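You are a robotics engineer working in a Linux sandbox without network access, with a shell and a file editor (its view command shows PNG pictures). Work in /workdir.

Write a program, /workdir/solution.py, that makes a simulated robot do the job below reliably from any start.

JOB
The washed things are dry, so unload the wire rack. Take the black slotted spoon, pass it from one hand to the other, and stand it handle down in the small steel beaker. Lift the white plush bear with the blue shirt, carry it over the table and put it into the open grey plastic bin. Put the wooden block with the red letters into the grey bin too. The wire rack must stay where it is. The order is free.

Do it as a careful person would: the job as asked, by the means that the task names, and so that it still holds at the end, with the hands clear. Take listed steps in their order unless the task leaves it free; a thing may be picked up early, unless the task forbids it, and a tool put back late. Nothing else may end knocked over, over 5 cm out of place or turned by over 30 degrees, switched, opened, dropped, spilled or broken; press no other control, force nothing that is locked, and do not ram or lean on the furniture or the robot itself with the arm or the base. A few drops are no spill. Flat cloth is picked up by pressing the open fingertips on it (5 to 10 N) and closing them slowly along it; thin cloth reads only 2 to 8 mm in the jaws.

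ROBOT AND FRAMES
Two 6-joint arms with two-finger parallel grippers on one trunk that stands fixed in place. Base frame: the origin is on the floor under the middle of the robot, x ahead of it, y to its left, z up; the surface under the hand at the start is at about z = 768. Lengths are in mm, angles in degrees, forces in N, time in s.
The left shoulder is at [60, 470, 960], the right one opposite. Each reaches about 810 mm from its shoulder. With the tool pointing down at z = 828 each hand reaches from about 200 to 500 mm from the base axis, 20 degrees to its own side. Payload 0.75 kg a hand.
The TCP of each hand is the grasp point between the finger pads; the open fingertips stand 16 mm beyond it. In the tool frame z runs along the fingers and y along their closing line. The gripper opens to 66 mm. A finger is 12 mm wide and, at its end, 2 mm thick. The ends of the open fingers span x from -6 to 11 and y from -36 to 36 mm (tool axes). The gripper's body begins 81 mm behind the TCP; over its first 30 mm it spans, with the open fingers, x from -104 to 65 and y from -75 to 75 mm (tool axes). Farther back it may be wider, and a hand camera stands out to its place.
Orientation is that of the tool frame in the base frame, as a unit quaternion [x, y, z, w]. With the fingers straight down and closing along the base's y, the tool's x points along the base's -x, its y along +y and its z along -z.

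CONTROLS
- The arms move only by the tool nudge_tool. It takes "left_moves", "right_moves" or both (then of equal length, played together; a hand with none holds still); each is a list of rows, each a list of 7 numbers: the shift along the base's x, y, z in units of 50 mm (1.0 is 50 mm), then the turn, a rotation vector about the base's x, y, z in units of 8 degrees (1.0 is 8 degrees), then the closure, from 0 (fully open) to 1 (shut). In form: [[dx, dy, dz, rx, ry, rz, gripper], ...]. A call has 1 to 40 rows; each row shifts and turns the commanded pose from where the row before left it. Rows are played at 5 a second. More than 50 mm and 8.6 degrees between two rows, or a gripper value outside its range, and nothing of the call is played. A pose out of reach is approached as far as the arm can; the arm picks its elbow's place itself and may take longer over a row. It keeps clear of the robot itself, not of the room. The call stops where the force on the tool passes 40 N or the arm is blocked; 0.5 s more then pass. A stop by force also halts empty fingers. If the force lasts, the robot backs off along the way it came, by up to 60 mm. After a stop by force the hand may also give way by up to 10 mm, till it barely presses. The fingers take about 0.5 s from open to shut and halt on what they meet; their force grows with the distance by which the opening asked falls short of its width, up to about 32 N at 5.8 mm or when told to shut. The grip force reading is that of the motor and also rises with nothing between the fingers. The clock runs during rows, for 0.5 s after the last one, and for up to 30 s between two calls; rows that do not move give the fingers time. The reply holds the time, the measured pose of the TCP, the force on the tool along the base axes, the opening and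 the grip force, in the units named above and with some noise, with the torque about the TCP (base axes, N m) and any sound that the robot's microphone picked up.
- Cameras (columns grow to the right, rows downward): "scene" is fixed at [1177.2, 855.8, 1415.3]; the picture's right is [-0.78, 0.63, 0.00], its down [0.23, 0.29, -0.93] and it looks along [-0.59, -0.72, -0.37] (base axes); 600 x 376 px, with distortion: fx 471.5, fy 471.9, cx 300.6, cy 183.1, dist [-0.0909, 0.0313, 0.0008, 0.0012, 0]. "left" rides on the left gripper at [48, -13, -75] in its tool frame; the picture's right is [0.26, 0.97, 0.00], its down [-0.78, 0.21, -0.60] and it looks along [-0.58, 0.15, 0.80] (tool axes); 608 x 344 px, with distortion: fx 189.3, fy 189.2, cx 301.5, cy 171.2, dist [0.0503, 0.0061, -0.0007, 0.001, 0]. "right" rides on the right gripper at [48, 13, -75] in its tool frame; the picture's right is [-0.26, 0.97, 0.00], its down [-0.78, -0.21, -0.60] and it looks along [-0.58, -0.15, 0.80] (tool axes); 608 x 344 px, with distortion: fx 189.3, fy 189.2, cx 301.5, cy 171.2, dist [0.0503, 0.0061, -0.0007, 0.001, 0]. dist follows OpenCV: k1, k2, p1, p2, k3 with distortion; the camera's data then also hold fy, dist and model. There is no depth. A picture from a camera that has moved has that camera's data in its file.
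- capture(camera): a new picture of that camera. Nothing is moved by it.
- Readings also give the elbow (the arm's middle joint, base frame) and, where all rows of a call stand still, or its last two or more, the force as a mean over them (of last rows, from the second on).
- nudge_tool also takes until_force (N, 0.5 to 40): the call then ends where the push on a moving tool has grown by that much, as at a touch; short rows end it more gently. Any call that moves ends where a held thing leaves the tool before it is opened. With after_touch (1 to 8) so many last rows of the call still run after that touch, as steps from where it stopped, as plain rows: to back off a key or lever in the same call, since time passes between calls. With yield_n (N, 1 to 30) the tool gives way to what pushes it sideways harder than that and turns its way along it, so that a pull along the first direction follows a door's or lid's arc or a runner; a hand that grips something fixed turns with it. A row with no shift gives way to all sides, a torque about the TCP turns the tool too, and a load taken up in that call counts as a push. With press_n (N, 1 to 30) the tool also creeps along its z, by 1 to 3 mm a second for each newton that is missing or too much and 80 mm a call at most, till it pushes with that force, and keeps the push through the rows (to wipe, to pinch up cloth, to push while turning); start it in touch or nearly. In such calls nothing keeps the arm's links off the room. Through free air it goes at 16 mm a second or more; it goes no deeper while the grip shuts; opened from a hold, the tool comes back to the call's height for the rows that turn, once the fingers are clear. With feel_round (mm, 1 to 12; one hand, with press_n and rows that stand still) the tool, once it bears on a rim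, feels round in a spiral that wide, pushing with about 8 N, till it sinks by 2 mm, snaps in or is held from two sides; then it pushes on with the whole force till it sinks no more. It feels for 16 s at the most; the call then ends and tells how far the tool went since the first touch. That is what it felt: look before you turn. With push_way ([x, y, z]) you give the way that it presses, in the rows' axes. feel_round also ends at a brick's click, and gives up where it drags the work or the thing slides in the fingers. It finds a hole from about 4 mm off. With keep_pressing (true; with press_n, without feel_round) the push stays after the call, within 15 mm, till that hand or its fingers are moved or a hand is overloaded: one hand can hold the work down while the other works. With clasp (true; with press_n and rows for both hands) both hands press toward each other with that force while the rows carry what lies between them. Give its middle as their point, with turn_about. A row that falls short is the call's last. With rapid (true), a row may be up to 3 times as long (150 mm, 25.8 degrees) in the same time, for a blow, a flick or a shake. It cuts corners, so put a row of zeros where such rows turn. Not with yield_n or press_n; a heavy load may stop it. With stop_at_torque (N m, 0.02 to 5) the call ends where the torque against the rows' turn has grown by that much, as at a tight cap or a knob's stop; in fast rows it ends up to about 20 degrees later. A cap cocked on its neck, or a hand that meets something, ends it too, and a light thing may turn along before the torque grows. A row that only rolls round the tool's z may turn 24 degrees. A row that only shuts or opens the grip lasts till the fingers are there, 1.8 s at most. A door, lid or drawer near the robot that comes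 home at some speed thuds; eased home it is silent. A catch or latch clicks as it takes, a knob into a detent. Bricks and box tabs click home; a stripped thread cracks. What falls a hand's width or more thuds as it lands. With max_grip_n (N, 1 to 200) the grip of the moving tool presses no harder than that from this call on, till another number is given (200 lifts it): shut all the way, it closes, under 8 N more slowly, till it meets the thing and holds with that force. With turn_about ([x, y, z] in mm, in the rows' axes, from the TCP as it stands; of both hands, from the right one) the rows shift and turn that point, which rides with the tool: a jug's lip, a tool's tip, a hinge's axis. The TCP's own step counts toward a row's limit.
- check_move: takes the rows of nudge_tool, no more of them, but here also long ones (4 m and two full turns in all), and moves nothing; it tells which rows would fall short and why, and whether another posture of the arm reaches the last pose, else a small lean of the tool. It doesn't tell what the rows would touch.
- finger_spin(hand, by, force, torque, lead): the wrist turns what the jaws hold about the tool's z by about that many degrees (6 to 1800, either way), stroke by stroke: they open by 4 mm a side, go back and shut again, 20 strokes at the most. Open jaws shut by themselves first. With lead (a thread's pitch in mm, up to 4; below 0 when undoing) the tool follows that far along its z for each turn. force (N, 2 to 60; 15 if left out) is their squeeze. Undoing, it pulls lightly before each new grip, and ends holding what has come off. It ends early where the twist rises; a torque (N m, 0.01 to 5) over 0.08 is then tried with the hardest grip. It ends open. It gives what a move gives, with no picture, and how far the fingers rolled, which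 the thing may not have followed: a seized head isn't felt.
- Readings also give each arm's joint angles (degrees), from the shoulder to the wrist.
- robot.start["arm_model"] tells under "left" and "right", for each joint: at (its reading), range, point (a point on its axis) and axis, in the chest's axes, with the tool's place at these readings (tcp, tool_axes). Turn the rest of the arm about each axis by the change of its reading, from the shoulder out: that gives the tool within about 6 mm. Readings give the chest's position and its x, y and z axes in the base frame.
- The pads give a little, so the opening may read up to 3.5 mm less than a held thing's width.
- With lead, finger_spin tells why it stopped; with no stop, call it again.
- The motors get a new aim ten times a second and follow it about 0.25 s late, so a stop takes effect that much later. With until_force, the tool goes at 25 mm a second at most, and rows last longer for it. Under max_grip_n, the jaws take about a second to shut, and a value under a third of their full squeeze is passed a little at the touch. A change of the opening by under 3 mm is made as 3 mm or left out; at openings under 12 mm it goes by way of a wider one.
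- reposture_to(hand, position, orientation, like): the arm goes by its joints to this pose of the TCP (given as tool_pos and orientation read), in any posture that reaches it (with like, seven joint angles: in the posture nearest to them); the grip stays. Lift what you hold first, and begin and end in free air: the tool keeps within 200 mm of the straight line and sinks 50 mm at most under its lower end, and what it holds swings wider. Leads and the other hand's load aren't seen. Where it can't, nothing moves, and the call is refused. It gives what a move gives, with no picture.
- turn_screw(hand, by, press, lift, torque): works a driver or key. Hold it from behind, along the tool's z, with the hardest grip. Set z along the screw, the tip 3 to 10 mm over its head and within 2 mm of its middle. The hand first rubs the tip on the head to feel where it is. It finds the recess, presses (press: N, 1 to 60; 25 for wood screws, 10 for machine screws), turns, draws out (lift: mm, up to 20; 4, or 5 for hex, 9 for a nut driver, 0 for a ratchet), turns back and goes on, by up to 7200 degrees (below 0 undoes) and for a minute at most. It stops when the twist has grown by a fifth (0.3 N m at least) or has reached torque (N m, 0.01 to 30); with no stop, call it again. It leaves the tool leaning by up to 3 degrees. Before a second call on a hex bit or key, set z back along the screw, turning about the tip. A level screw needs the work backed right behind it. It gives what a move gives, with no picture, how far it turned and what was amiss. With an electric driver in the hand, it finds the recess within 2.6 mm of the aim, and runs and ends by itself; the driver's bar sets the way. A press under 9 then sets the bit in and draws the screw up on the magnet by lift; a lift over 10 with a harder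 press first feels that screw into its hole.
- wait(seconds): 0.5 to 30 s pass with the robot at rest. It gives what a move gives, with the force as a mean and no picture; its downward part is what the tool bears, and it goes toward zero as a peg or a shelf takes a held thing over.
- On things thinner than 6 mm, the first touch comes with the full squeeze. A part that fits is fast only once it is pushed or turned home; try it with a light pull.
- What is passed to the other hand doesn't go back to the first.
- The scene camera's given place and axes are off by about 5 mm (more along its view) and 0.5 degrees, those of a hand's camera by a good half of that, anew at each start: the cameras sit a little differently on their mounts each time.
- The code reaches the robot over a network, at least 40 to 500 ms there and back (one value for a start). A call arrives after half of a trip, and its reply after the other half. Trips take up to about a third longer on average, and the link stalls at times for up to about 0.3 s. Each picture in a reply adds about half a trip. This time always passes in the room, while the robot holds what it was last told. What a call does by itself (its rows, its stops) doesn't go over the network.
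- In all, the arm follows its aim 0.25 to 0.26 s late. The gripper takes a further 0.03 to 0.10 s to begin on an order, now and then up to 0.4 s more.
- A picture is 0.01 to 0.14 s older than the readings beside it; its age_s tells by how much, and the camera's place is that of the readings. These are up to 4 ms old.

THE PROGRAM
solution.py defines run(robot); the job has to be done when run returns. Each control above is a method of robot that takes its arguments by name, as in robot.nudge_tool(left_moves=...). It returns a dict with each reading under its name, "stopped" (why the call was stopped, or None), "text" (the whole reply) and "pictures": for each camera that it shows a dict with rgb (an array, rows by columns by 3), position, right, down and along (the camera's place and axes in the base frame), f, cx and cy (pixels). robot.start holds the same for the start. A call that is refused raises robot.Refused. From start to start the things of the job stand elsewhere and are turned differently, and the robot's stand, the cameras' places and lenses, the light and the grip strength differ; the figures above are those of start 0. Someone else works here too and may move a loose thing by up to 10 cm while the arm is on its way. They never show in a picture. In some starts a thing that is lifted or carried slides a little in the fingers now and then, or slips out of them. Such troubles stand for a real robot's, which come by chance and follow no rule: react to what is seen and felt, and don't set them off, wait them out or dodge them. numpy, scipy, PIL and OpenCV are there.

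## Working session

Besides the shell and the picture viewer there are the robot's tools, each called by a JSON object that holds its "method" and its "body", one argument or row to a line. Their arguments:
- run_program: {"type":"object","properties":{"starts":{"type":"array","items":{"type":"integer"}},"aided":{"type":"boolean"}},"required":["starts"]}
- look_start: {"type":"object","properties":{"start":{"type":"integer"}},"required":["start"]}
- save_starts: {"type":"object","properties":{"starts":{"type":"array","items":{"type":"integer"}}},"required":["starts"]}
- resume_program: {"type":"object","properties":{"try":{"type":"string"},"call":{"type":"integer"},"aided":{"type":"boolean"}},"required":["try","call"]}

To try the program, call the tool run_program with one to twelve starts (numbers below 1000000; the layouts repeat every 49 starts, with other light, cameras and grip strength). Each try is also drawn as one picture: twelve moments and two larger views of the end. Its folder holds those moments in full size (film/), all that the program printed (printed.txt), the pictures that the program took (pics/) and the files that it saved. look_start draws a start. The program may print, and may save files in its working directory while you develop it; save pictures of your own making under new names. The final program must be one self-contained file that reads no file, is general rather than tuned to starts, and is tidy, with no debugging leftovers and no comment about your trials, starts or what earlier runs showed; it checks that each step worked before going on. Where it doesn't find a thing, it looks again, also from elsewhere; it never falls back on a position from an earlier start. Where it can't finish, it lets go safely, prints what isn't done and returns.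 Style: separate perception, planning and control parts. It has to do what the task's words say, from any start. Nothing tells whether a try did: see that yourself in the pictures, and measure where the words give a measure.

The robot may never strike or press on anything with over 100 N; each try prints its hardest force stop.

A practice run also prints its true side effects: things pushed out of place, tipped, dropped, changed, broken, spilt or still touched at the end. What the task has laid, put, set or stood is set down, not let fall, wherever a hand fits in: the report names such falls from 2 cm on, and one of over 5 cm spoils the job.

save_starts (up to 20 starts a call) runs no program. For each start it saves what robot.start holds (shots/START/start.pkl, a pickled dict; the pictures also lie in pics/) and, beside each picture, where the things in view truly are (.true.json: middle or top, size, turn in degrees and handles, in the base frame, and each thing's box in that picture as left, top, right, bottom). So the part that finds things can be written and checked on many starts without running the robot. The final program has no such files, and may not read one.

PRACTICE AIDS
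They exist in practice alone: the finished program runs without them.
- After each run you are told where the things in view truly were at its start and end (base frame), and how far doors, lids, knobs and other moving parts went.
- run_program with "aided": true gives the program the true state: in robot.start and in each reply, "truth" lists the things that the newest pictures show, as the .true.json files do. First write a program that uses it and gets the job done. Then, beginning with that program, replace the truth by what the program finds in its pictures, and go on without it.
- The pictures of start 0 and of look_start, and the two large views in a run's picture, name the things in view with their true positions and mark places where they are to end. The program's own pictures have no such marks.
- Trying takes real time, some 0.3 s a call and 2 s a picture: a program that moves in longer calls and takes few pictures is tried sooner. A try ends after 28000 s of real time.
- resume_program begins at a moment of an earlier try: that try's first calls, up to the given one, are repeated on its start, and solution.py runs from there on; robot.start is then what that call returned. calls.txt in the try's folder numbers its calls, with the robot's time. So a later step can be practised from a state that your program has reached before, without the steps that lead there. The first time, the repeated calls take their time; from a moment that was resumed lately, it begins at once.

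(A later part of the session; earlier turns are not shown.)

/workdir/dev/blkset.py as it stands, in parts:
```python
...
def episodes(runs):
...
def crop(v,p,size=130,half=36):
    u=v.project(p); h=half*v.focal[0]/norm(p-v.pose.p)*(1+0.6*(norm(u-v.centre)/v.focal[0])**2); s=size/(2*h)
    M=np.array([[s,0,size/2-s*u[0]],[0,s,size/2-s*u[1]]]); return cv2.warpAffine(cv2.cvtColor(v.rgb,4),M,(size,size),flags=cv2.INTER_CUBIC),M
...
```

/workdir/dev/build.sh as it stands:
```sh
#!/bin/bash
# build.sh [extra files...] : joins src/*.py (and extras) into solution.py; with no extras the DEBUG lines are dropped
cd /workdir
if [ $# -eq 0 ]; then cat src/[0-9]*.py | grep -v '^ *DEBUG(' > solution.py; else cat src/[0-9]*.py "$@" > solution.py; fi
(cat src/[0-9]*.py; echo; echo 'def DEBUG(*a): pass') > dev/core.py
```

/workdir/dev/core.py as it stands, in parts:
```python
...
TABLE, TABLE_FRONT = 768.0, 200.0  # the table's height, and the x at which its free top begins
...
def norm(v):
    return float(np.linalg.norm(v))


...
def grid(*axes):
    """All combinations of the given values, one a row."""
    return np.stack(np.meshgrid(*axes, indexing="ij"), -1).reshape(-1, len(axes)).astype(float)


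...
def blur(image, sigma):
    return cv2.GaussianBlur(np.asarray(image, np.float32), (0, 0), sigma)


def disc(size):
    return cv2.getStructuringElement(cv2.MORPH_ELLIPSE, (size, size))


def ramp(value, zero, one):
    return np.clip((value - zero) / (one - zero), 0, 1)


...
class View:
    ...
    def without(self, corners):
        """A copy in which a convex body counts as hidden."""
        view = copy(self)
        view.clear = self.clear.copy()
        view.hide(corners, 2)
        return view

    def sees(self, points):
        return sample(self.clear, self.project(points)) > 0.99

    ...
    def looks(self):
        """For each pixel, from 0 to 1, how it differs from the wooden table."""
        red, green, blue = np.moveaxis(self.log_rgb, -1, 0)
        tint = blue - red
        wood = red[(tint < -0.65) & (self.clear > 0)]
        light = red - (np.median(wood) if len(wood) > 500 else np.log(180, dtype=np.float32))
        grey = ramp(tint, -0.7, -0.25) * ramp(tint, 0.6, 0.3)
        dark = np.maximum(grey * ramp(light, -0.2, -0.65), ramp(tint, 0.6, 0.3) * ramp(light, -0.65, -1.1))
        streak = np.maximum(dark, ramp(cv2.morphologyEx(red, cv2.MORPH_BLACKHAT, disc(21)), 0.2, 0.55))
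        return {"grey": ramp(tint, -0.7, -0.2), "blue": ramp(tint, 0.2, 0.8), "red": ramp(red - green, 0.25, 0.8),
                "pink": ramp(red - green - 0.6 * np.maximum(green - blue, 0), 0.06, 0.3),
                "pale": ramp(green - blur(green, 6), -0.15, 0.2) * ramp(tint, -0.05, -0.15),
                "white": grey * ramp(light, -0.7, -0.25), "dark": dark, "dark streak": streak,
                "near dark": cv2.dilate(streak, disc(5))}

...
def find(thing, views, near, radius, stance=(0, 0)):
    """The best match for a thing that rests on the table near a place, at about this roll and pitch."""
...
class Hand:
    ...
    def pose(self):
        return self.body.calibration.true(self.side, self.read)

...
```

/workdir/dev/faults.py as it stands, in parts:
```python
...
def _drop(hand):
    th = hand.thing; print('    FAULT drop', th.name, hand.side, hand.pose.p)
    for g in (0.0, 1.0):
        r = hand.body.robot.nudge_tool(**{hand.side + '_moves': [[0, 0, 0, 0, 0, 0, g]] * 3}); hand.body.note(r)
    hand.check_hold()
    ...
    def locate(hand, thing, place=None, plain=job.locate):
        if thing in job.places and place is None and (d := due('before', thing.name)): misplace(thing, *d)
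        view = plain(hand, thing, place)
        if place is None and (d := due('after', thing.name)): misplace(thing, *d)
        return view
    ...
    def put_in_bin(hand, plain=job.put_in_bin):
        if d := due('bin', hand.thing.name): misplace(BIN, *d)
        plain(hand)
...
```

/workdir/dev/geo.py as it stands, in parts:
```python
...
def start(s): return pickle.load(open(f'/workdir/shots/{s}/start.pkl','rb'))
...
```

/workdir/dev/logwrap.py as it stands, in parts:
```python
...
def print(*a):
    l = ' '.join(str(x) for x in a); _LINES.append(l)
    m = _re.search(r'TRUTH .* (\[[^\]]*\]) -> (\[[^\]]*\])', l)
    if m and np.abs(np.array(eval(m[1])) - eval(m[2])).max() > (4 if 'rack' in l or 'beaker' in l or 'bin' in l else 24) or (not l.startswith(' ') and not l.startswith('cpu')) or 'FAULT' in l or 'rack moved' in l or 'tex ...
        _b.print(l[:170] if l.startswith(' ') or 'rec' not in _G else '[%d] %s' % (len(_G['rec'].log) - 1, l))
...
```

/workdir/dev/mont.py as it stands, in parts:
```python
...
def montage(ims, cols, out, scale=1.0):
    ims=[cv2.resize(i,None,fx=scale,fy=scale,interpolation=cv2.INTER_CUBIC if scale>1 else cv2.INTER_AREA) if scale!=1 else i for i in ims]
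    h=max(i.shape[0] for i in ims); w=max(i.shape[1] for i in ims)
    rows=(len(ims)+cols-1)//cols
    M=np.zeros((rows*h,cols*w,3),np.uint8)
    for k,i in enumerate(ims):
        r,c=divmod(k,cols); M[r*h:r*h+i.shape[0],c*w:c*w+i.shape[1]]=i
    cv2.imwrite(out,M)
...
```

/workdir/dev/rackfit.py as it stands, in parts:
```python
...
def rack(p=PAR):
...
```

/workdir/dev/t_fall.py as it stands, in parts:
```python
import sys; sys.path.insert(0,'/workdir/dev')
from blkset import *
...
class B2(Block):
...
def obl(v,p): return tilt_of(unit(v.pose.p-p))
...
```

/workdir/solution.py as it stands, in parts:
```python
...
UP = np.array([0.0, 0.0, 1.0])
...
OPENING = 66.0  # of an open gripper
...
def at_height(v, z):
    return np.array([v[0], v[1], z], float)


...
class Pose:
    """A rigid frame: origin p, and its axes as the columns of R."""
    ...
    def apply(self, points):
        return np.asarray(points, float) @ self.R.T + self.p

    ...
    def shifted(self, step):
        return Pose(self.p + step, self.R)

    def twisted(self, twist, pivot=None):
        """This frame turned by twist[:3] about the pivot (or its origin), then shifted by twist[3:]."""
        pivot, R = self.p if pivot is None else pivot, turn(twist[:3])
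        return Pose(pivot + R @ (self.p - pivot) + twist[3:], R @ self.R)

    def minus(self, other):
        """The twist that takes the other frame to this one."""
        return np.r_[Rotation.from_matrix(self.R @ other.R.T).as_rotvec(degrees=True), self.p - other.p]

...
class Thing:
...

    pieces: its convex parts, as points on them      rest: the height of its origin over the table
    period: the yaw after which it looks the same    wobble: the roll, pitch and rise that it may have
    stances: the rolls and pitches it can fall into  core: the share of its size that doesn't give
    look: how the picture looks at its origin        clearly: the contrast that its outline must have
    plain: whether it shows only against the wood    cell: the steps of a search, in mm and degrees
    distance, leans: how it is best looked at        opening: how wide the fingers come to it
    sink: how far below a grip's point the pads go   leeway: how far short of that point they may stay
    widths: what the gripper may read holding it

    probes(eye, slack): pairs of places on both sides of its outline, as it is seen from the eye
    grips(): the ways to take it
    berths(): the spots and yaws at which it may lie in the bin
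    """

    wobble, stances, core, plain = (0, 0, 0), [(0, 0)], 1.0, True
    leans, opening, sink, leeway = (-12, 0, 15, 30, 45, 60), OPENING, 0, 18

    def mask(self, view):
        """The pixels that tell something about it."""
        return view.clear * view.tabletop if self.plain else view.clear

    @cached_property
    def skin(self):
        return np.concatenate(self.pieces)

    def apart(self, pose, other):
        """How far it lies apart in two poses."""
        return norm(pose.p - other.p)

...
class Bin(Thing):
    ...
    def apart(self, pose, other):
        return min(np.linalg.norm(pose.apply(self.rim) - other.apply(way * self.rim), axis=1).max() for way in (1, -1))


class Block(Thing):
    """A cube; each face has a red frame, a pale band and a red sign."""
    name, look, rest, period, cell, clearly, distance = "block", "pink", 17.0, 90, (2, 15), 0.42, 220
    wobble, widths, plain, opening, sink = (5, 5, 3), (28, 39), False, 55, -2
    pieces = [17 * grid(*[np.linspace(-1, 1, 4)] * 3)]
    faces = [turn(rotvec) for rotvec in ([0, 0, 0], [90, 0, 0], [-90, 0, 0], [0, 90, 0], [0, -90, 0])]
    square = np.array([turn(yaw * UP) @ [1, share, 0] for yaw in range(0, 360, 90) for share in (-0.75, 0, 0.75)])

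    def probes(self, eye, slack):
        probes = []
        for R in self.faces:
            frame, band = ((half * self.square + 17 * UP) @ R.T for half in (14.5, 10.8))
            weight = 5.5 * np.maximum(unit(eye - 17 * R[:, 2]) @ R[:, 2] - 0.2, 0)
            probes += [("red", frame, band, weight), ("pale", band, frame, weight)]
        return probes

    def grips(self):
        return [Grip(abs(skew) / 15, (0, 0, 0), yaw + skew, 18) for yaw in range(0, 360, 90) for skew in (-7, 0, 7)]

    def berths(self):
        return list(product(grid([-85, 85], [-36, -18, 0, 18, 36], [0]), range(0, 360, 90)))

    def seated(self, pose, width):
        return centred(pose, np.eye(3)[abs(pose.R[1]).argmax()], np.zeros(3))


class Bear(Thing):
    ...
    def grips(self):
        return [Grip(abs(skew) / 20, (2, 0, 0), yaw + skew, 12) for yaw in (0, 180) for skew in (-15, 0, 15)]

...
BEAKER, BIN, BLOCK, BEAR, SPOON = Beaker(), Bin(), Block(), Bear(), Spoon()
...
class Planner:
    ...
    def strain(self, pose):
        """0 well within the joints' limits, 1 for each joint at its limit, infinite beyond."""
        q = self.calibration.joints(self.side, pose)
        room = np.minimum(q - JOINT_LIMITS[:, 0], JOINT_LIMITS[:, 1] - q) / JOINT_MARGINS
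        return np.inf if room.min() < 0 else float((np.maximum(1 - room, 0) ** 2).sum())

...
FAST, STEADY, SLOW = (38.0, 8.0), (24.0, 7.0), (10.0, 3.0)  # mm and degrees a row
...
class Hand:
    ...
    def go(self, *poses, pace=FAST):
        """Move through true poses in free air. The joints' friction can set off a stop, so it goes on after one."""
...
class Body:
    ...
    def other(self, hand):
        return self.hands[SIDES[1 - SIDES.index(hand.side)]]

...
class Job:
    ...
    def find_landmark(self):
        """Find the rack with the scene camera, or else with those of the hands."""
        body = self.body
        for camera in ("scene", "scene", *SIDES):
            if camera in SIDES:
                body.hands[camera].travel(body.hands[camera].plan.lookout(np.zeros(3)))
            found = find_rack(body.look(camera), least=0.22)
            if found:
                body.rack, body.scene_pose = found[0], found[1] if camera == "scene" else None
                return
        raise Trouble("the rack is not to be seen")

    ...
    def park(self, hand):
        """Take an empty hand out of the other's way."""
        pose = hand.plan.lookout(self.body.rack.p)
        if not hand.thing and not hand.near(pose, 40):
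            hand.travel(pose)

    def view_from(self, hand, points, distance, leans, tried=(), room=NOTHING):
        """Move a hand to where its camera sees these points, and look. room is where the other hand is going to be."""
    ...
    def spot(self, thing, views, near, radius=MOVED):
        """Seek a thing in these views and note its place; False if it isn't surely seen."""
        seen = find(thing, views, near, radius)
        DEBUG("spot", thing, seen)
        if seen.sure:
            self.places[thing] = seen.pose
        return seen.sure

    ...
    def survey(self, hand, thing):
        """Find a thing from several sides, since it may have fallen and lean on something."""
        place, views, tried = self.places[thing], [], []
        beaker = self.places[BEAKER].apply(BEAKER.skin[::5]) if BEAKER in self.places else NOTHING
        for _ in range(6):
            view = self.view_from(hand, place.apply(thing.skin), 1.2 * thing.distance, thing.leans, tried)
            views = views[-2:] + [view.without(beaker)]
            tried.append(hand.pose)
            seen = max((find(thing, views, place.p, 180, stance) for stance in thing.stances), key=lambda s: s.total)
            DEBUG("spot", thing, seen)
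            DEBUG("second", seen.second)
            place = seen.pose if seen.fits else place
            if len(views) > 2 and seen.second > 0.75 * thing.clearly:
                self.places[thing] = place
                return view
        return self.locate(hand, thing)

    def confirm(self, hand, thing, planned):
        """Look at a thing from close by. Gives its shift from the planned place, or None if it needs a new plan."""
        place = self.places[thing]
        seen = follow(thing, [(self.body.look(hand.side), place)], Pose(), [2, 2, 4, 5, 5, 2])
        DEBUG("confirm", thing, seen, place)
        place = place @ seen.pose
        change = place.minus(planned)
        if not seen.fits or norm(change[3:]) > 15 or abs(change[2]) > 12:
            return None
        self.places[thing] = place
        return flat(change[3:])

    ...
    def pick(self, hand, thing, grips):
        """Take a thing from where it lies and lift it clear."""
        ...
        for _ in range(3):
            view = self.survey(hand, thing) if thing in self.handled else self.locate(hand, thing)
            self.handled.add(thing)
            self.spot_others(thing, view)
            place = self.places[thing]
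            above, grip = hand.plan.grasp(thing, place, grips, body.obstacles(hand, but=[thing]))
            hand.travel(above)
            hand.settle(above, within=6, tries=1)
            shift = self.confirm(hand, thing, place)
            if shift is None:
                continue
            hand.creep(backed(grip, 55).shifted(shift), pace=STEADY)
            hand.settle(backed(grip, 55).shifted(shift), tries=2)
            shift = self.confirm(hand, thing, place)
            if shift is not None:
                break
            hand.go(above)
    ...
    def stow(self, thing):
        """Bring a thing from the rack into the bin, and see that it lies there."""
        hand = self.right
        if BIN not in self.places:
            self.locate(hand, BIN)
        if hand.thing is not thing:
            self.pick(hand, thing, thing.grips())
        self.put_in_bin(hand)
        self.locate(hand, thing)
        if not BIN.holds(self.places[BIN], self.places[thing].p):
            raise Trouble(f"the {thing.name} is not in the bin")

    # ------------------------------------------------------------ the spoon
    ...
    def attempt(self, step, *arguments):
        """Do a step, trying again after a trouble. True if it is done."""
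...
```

```bash
cd /workdir; rm /tmp/eps.pkl; sed -i '/^E=pickle.load/d' dev/t_fall.py; cat > /tmp/fp.py <<'E'
import sys; sys.path.insert(0,'/workdir/dev')
from t_fall import *
cv2.setNumThreads(1)
th=B2(); th.mode=int(sys.argv[1]); np.set_printoptions(precision=2); rng=np.random.default_rng(0)
runs=[r.split('/')[-1] for r in sorted(glob.glob('/workdir/runs/02[34]_*'))][:16]
T=[];F=[];F3=[]; worst=[]; t0=time.time()
for run in runs:
    try: eps=episodes([run])
    except Exception as x: continue
    for e in eps:
        vs=[v for v in e['views'] if v.sees(e['p']+grid(*[[-17,17]]*3)).all() and norm(v.pose.p-e['p'])<450]
        for v in vs[::2][:5]:
            f=find(th,[v],e['p']+rng.uniform(-40,40,3),130); T.append([norm(v.pose.p-e['p']),obl(v,e['p']),f.contrast,norm((f.pose.p-e['p'])[:2]),e['p'][2]-TABLE])
        hid=[v.without(e['p']+grid(*[[-24,24]]*3)) for v in e['views'][1::2][:6]]
        for v in hid[::2]:
            f=find(th,[v],v.rack.p,220); F.append(f.contrast); worst.append((f.contrast,crop(v,f.pose.p,200,60)[0]))
        if len(hid)>2:
            f=find(th,hid[-3:],hid[0].rack.p,180); F3.append(f.second)
        e['views']=None
    print(run,time.time()-t0,file=sys.stderr,flush=True)
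T=np.array(T)
for lo,hi in ((0,170),(170,260),(260,350),(350,450)):
    s=T[(T[:,0]>lo)&(T[:,0]<=hi)]; ok=s[:,3]<10
    if ok.any(): print('d',lo,hi,len(s),'wrong',(~ok).sum(),'c',np.percentile(s[ok,2],[0,5,25,50,95]),'err',np.percentile(s[ok,3],[50,95]))
print('false single',len(F),np.percentile(F,[50,90,99,100]),'false second',len(F3),np.percentile(F3,[50,90,99,100]))
worst.sort(key=lambda w:-w[0]); ims=[]
for c,im in worst[:16]:
    cv2.putText(im,'%.2f'%c,(2,14),0,.5,(0,255,255)); ims.append(im)
montage(ims,8,'/workdir/view/fp%d.png'%th.mode)
E
export OMP_NUM_THREADS=1 OPENBLAS_NUM_THREADS=1; (timeout 500 python /tmp/fp.py 0 > /tmp/o0 2>/tmp/e0 & timeout 500 python /tmp/fp.py 3 > /tmp/o3 2>/tmp/e3; wait); cat /tmp/o0 /tmp/o3; tail -n 2 /tmp/e0 /tmp/e3; python -c "
import cv2,numpy as np
cv2.imwrite('view/a.png',np.vstack([cv2.imread('view/fp0.png'),cv2.imread('view/fp3.png')]))"
```

```text
d 0 170 8 wrong 0 c [0.71 0.72 0.78 0.85 0.96] err [2.07 2.7 ]
d 170 260 37 wrong 0 c [0.43 0.56 0.62 0.71 0.87] err [1.97 6.57]
d 350 450 8 wrong 0 c [0.28 0.28 0.31 0.38 0.49] err [2.09 3.51]
false single 96 [0.16 0.24 0.28 0.3 ] false second 32 [0.06 0.12 0.17 0.18]
d 0 170 8 wrong 0 c [0.65 0.66 0.72 0.77 0.82] err [2.14 2.46]
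d 170 260 37 wrong 0 c [0.51 0.61 0.66 0.71 0.79] err [1.95 6.26]
d 350 450 8 wrong 0 c [0.4  0.4  0.43 0.47 0.57] err [1.46 3.01]
false single 96 [0.19 0.28 0.34 0.36] false second 32 [0.1  0.15 0.2  0.21]
==> /tmp/e0 <==
024_start1015 52.24646472930908
024_start1016 55.419063568115234

==> /tmp/e3 <==
024_start1015 92.28730702400208
024_start1016 98.28478288650513
```

View /workdir/view/a.png

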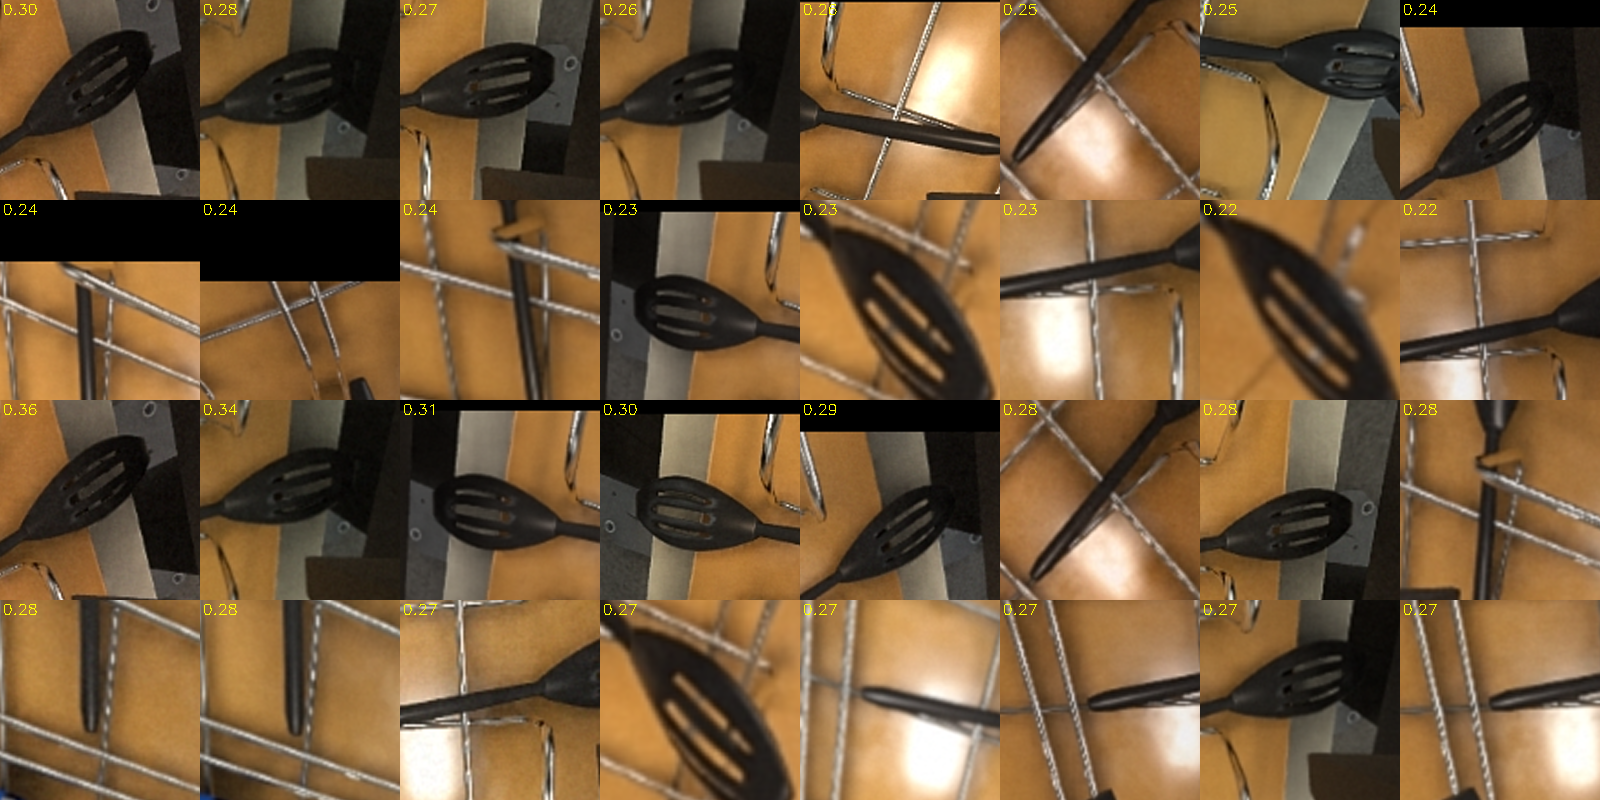

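```bash
cd /workdir; python - <<'E'
import sys; sys.path.insert(0,'dev'); from ed import *
sub(V,'''        return {"grey": ramp(tint, -0.7, -0.2), "blue": ramp(tint, 0.2, 0.8), "red": ramp(red - green, 0.25, 0.8),
                "pink": ramp(red - green - 0.6 * np.maximum(green - blue, 0), 0.06, 0.3),
                "pale": ramp(green - blur(green, 6), -0.15, 0.2) * ramp(tint, -0.05, -0.15),
''','''        pink = ramp(red - green - 0.6 * np.maximum(green - blue, 0), 0.06, 0.3)
        near_pink = blur(cv2.dilate(ramp(pink, 0.05, 0.3), disc(15)), 2)
        return {"grey": ramp(tint, -0.7, -0.2), "blue": ramp(tint, 0.2, 0.8), "red": ramp(red - green, 0.25, 0.8),
                "pink": pink, "pale": near_pink * ramp(green - blur(green, 6), -0.15, 0.2) * ramp(tint, -0.05, -0.15),
''')
E
dev/build.sh; export OMP_NUM_THREADS=1 OPENBLAS_NUM_THREADS=1; (timeout 500 python /tmp/fp.py 1 > /tmp/o0 2>/tmp/e0 & timeout 500 python /tmp/fp.py 3 > /tmp/o3 2>/tmp/e3; wait); cat /tmp/o0 /tmp/o3; tail -n 2 /tmp/e0 /tmp/e3; python -c "
import cv2,numpy as np
cv2.imwrite('view/a.png',np.vstack([cv2.imread('view/fp1.png'),cv2.imread('view/fp3.png')]))"
```

```text
d 0 170 8 wrong 0 c [0.66 0.67 0.75 0.8  0.87] err [2.35 2.51]
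d 170 260 37 wrong 0 c [0.47 0.59 0.64 0.71 0.83] err [1.88 6.43]
d 350 450 8 wrong 0 c [0.4  0.4  0.43 0.44 0.55] err [2.08 3.57]
false single 96 [0.06 0.12 0.22 0.22] false second 32 [0.   0.06 0.07 0.07]
d 0 170 8 wrong 0 c [0.65 0.66 0.72 0.77 0.82] err [2.08 2.47]
d 170 260 37 wrong 0 c [0.51 0.61 0.66 0.71 0.79] err [1.83 6.26]
d 350 450 8 wrong 0 c [0.4  0.4  0.43 0.47 0.57] err [1.27 3.23]
false single 96 [0.07 0.19 0.29 0.3 ] false second 32 [0.   0.09 0.11 0.12]
==> /tmp/e0 <==
024_start1015 72.00118684768677
024_start1016 76.70783638954163

==> /tmp/e3 <==
024_start1015 93.71622443199158
024_start1016 99.56623315811157
```

View /workdir/view/a.png

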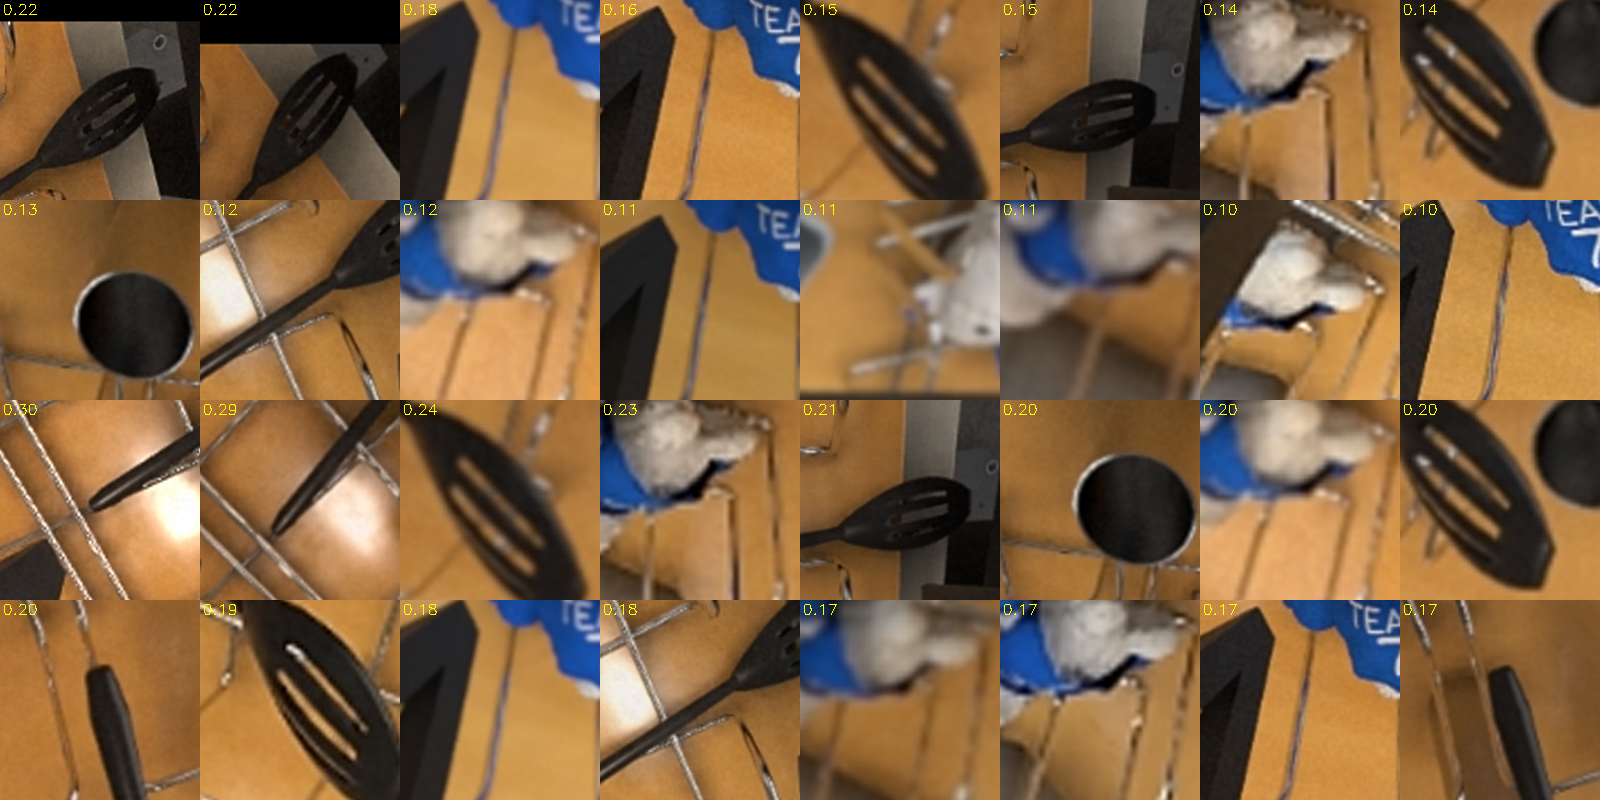

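```bash
cd /workdir; f(){ awk -v a=$2 -v b=$3 '{ if (match($0,/\[[0-9]+/)) n=substr($0,RSTART+1,RLENGTH-1)+0; if (n>=a && n<=b) print }' runs/037_start$1/debug.txt | grep -v second | cut -c1-170; echo; }; f 0 50 70; f 2 36 52; f 6 118 134; f 8 32 50; f 8 76 90
```

```text
  [50 123s] spot block c 0.40 s 0.65 v 0.72 fits [582.3 -70.4 784.2] err [-2.1 -6.2 -6.8 37. ]
  [52 129s] spot block c 0.32 s 1.07 v 1.00 fits [592.9 -62.4 784.6] err [  8.5   1.8  -6.4 -19. ]
  [54 135s] spot block c 0.48 s 1.05 v 1.00 sure [588.1 -62.5 788.4] err [  3.7   1.7  -2.6 -18.2]
  [54 135s] take the block right cost 8.3 gap 5 [ 46  17  37 -39  43  53] z [ 65   4 -76]
  [56 142s] confirm block c 0.61 s 1.03 v 1.00 sure [586.4 -62.6 789.7] err [  2.    1.6  -1.3 -16.9]
  [59 146s] confirm block c 0.84 s 0.89 v 1.00 sure [586.  -63.8 789.4] err [  1.6   0.4  -1.6 -17.3]
  [60 150s] eased right [ 0.2 -0.1 -0.  -0.7  0.6  0.2] F [-20.7 -21.9   4.9]
    [61] TRUTH letter block [593.0, -54.0, 791.0] -> [590.0, -54.0, 792.0] -169.0 78
    [62] TRUTH letter block [590.0, -54.0, 792.0] -> [593.0, -59.0, 791.0] 153.0 64
Trouble: the right hand has missed the block
    [63] TRUTH slotted spoon [341.0, -96.0, 779.0] -> [335.0, -100.0, 779.0] -87.0 99
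    [63] TRUTH plush toy [526.0, -174.0, 801.0] -> [522.0, -179.0, 801.0] None None
    [63] TRUTH wire rack [472.0, -116.0, 823.0] -> [467.0, -119.0, 823.0] -91.0 0
  [66 160s] spot block c 0.32 s 1.03 v 1.00 fits [593.3 -64.2 785.2] err [11.   4.  -4.8 -5.1]
  [68 166s] spot block c 0.49 s 1.04 v 1.00 sure [592.9 -64.3 786.8] err [10.5  3.9 -3.2 -2.5]
  [70 170s] spot block c 0.50 s 1.03 v 1.00 sure [592.8 -64.1 786.8] err [10.4  4.1 -3.2 -1.9]
  [70 170s] spot bear c 0.88 s 0.93 v 0.91 sure [ 516.3 -186.9  807.2] err [ 4.5  1.4  6.2 -7.5]
Trouble: the right hand has no room or reach to take the block
GAVE UP after 1
cpu 27 s

  [37 81s] spot block c 0.57 s 0.86 v 0.98 sure [475.5 -87.4 783. ] err [ 2.3 -3.  -5.  -7.3]
  [39 85s] spot block c 0.56 s 0.84 v 0.98 sure [474.9 -85.8 785.9] err [ 1.7 -1.3 -2.1 -8.2]
  [41 90s] spot block c 0.55 s 0.84 v 0.98 sure [475.1 -85.7 786.5] err [ 1.9 -1.3 -1.5 -8.1]
  [41 90s] take the block right cost 9.6 gap 2 [ 54  26  52 -40  69 130] z [ 46 -35 -82]
  [43 98s] confirm block c 0.44 s 1.07 v 1.00 sure [474.7 -84.1 787.6] err [ 1.5  0.3 -0.4 -6.1]
  [46 101s] confirm block c 0.67 s 0.94 v 1.00 sure [472.7 -82.  789.7] err [-0.5  2.4  1.7 -4.5]
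  [47 106s] eased right [-0.1  0.1  0.1  0.3  0.1  0.4] F [3.1 6.9 4.1]
Trouble: the right hand has missed the block
  [49 109s] rise right cost 3.1 gap 7 [ 56  36  44 -37  85 120] z [ 46 -36 -81]
    [50] TRUTH slotted spoon [291.0, -96.0, 779.0] -> [284.0, -97.0, 779.0] -85.0 99
    [50] TRUTH plush toy [478.0, -177.0, 802.0] -> [472.0, -179.0, 801.0] None None
    [50] TRUTH letter block [473.0, -97.0, 788.0] -> [466.0, -99.0, 788.0] 87.0 77
    [50] TRUTH wire rack [422.0, -115.0, 823.0] -> [415.0, -116.0, 823.0] -91.0 0

  [118 241s] spot block c 0.61 s 0.96 v 1.00 sure [417.9 -85.5 794.1] err [  2.4   1.6  -0.9 -44.2]
  [120 245s] spot block c 0.61 s 0.96 v 1.00 sure [417.8 -85.2 793.8] err [  2.3   1.9  -1.2 -43.2]
  [120 245s] spot bear c 0.74 s 0.99 v 1.00 sure [ 461.6 -171.1  806.5] err [-3.1  1.8  6.5  1.3]
  [120 245s] take the block right cost 3.5 gap 10 [ 45  32  57   2  67 -96] z [   0    0 -100]
  [123 254s] confirm block c 0.84 s 0.84 v 1.00 sure [417.1 -85.3 792.9] err [  1.6   1.8  -2.1 -44. ]
  [126 257s] confirm block c 0.92 s 0.82 v 1.00 sure [417.5 -85.4 792.6] err [  2.    1.7  -2.4 -43.5]
  [130 264s] eased right [-0.2  0.1 -0.1  0.4 -1.  -1.2] F [-14.4 -13.1   1.2]
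Trouble: the right hand has missed the block

  [32 67s] spot block c 0.55 s 0.87 v 1.00 sure [450.6 -92.8 783.8] err [ 0.7 -1.1 -1.2 13.2]
  [34 71s] spot block c 0.53 s 0.87 v 1.00 sure [451.2 -92.  785.2] err [ 1.4 -0.3  0.2 15. ]
  [36 76s] spot block c 0.53 s 0.87 v 1.00 sure [451.5 -91.5 785.4] err [ 1.6  0.3  0.4 14.7]
  [36 76s] spot bear c 0.75 s 0.84 v 0.79 fits [ 477.6 -168.2  802.4] err [ 5.8 -0.1  1.4 -4.4]
  [36 76s] take the block right cost 5.7 gap 8 [ 49  32  57 -18  65 -63] z [ 25 -17 -95]
  [39 81s] confirm block c 0.34 s 0.87 v 1.00 fits [448.9 -89.6 785.2] err [-1.   2.2  0.2  9.7]
  [42 84s] confirm block c 0.39 s 0.86 v 1.00 fits [451.2 -90.4 785.1] err [1.3 1.4 0.1 8.1]
  [44 88s] eased right [ 0.   0.2 -0.2 -0.5  0.6 -0.8] F [-1.8  0.   3.2]
    [45] TRUTH plush toy [478.0, -180.0, 801.0] -> [480.0, -183.0, 802.0] None None
    [45] TRUTH letter block [455.0, -104.0, 785.0] -> [459.0, -111.0, 786.0] 22.0 86
  [45 90s] took right width 35.0 [ 2.7  0.  17.6]
    [46] TRUTH slotted spoon [291.0, -96.0, 779.0] -> [277.0, -99.0, 779.0] -85.0 100
    [46] TRUTH plush toy [480.0, -183.0, 802.0] -> [465.0, -181.0, 801.0] None None
    [46] TRUTH wire rack [422.0, -115.0, 823.0] -> [407.0, -117.0, 823.0] -90.0 0
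    [49] TRUTH plush toy [465.0, -181.0, 801.0] -> [468.0, -182.0, 801.0] None None

  [76 146s] spot block c 0.53 s 0.86 v 1.00 sure [ 331.2 -108.9  785.2] err [0.6 1.1 0.2 8.8]
  [78 149s] spot block c 0.65 s 0.88 v 1.00 sure [ 331.1 -108.7  784.6] err [ 0.5  1.3 -0.4  8.4]
  [78 149s] take the block right cost 2.1 gap 7 [ 48  45  82   9  57 -25] z [-10   4 -99]
  [81 154s] confirm block c 0.70 s 0.86 v 1.00 sure [ 331.  -108.4  783.7] err [ 0.4  1.6 -1.3  9.5]
  [84 157s] confirm block c 0.92 s 0.82 v 1.00 sure [ 332.1 -108.   779. ] err [ 1.5  2.  -6.  10. ]
  [85 161s] eased right [-0.2 -0.1  0.1  0.4  0.7  0.7] F [3.9 2.3 4.8]
  [86 162s] took right width 33.7 [ 4.3  0.  17.3]
    [87] TRUTH slotted spoon [277.0, -99.0, 779.0] -> [271.0, -105.0, 778.0] -91.0 101
    [87] TRUTH wire rack [407.0, -117.0, 823.0] -> [402.0, -125.0, 823.0] -88.0 0
    FAULT drop block right [ 330.6 -120.9  918.3]
    [90] TRUTH slotted spoon [271.0, -105.0, 778.0] -> [265.0, -104.0, 777.0] -84.0 101
    [90] text: heard: thud
```

```bash
cd /workdir; python - <<'E'
import sys; sys.path.insert(0,'dev'); from ed import *
sub(T,'''    """A cube; each face has a red frame, a pale band and a red sign."""
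    name, look, rest, period, cell, clearly, distance = "block", "pink", 17.0, 90, (2, 15), 0.42, 220
    wobble, widths, plain, opening, sink = (5, 5, 3), (28, 39), False, 55, -2
''','''    """A cube. Five faces have a red frame, a pale band and a red sign; the sixth looks much like the table."""
    name, look, rest, period, cell, clearly, distance = "block", "pink", 17.0, 90, (2, 15), 0.3, 220
    wobble, widths, plain, opening, sink = (5, 5, 3), (28, 39), False, 55, -2
    stances, slants = [(0, 0), (22, 0), (-22, 0), (0, 22), (0, -22)], (35, 45, 25, 55, 10)
''')
sub(T,'''            frame, band = ((half * self.square + 17 * UP) @ R.T for half in (14.5, 10.8))
''','''            frame, band, sign = ((half * self.square + 17 * UP) @ R.T for half in (14.5, 10.8, 2))
''')
sub(T,'''            probes += [("red", frame, band, weight), ("pale", band, frame, weight)]
''','''            probes += [("red", frame, band, weight), ("pale", band, frame, weight), ("pink", sign, band, weight)]
''')
sub(T,'''    widths: what the gripper may read holding it
''','''    widths: what the gripper may read holding it     slants: the leans to look with after a fall
''')
sub(T,'''    leans, opening, sink, leeway = (-12, 0, 15, 30, 45, 60), OPENING, 0, 18
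''','''    opening, sink, leeway = OPENING, 0, 18
    leans = slants = (-12, 0, 15, 30, 45, 60)
''')
sub(J,'''1.2 * thing.distance, thing.leans, tried)''','''1.2 * thing.distance, thing.slants, tried)''')
sub(J,'''    def confirm(self, hand, thing, planned):
        """Look at a thing from close by. Gives its shift from the planned place, or None if it needs a new plan."""
''','''    def confirm(self, hand, thing, planned, trusted):
        """Look at a thing from close by. Gives its shift from the planned place, or None if it needs a new plan.

        At a trusted place it has been found twice, so it is there even if it doesn't show from here.
        """
''')
sub(J,'''        place = place @ seen.pose
        change = place.minus(planned)
        if not seen.fits or norm(change[3:]) > 15 or abs(change[2]) > 12:
''','''        place = place @ seen.pose if seen.fits else place
        change = place.minus(planned)
        if not (seen.fits or trusted) or norm(change[3:]) > 15 or abs(change[2]) > 12:
''')
sub(J,'''        body = self.body
        self.park(body.other(hand))
        for _ in range(3):
''','''        body, place = self.body, None
        self.park(body.other(hand))
        for _ in range(3):
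''')
sub(J,'''            place = self.places[thing]
            above, grip''','''            trusted = place is not None and thing.apart(place, self.places[thing]) < 8
            place = self.places[thing]
            above, grip''')
s=open(J).read().replace('self.confirm(hand, thing, place)','self.confirm(hand, thing, place, trusted)'); open(J,'w').write(s)
sub(J,'''        self.put_in_bin(hand)
        self.locate(hand, thing)
''','''        self.put_in_bin(hand)
        place = self.places[thing]
        if not self.spot(thing, [self.view_from(hand, place.apply(thing.skin), thing.distance, thing.leans)], place.p):
            self.survey(hand, thing)
''')
E
cat > /tmp/drops.py <<'E'


def _drops(job):
    hand = job.right; rng = np.random.default_rng(int(abs(job.body.robot.start['left_tool_pos'][0]) * 10) + 1)
    def once():
        job.pick(hand, BLOCK, BLOCK.grips())
        aim = Pose(at_height(job.body.rack.p + (job.places[BIN].p - job.body.rack.p) * rng.uniform(-0.2, 0.6) + [rng.uniform(-20, 40), 0, 0], hand.pose.p[2]), hand.pose.R)
        if np.isfinite(hand.plan.strain(aim)): hand.go(aim, pace=STEADY)
        hand.go(hand.pose.shifted(-UP * rng.uniform(0, 20)).twisted(np.r_[rng.uniform(-12, 12, 2), 0, 0, 0, 0]), pace=STEADY)
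        try: _drop(hand)
        except Trouble: pass
    def do():
        job.attempt(job.find_landmark); job.attempt(job.get_bearings); job.attempt(job.stow, BEAR)
        for k in range(5):
            globals()['ATTEMPTS'] = 2
            if not job.attempt(once): print('GAVE UP after', k); return
            t = _G['T']['letter block']; print('after', k, t['centre'], t.get('yaw'), t.get('tilt'))
            if t.get('tilt', 0) > 140: break
        print('final', job.attempt(job.stow, BLOCK))
    job.do = do
FAULTS = _drops
E
dev/build.sh dev/logwrap.py dev/faults.py /tmp/drops.py; python -c "import ast;ast.parse(open('solution.py').read())"
```

```text
(no output)
```

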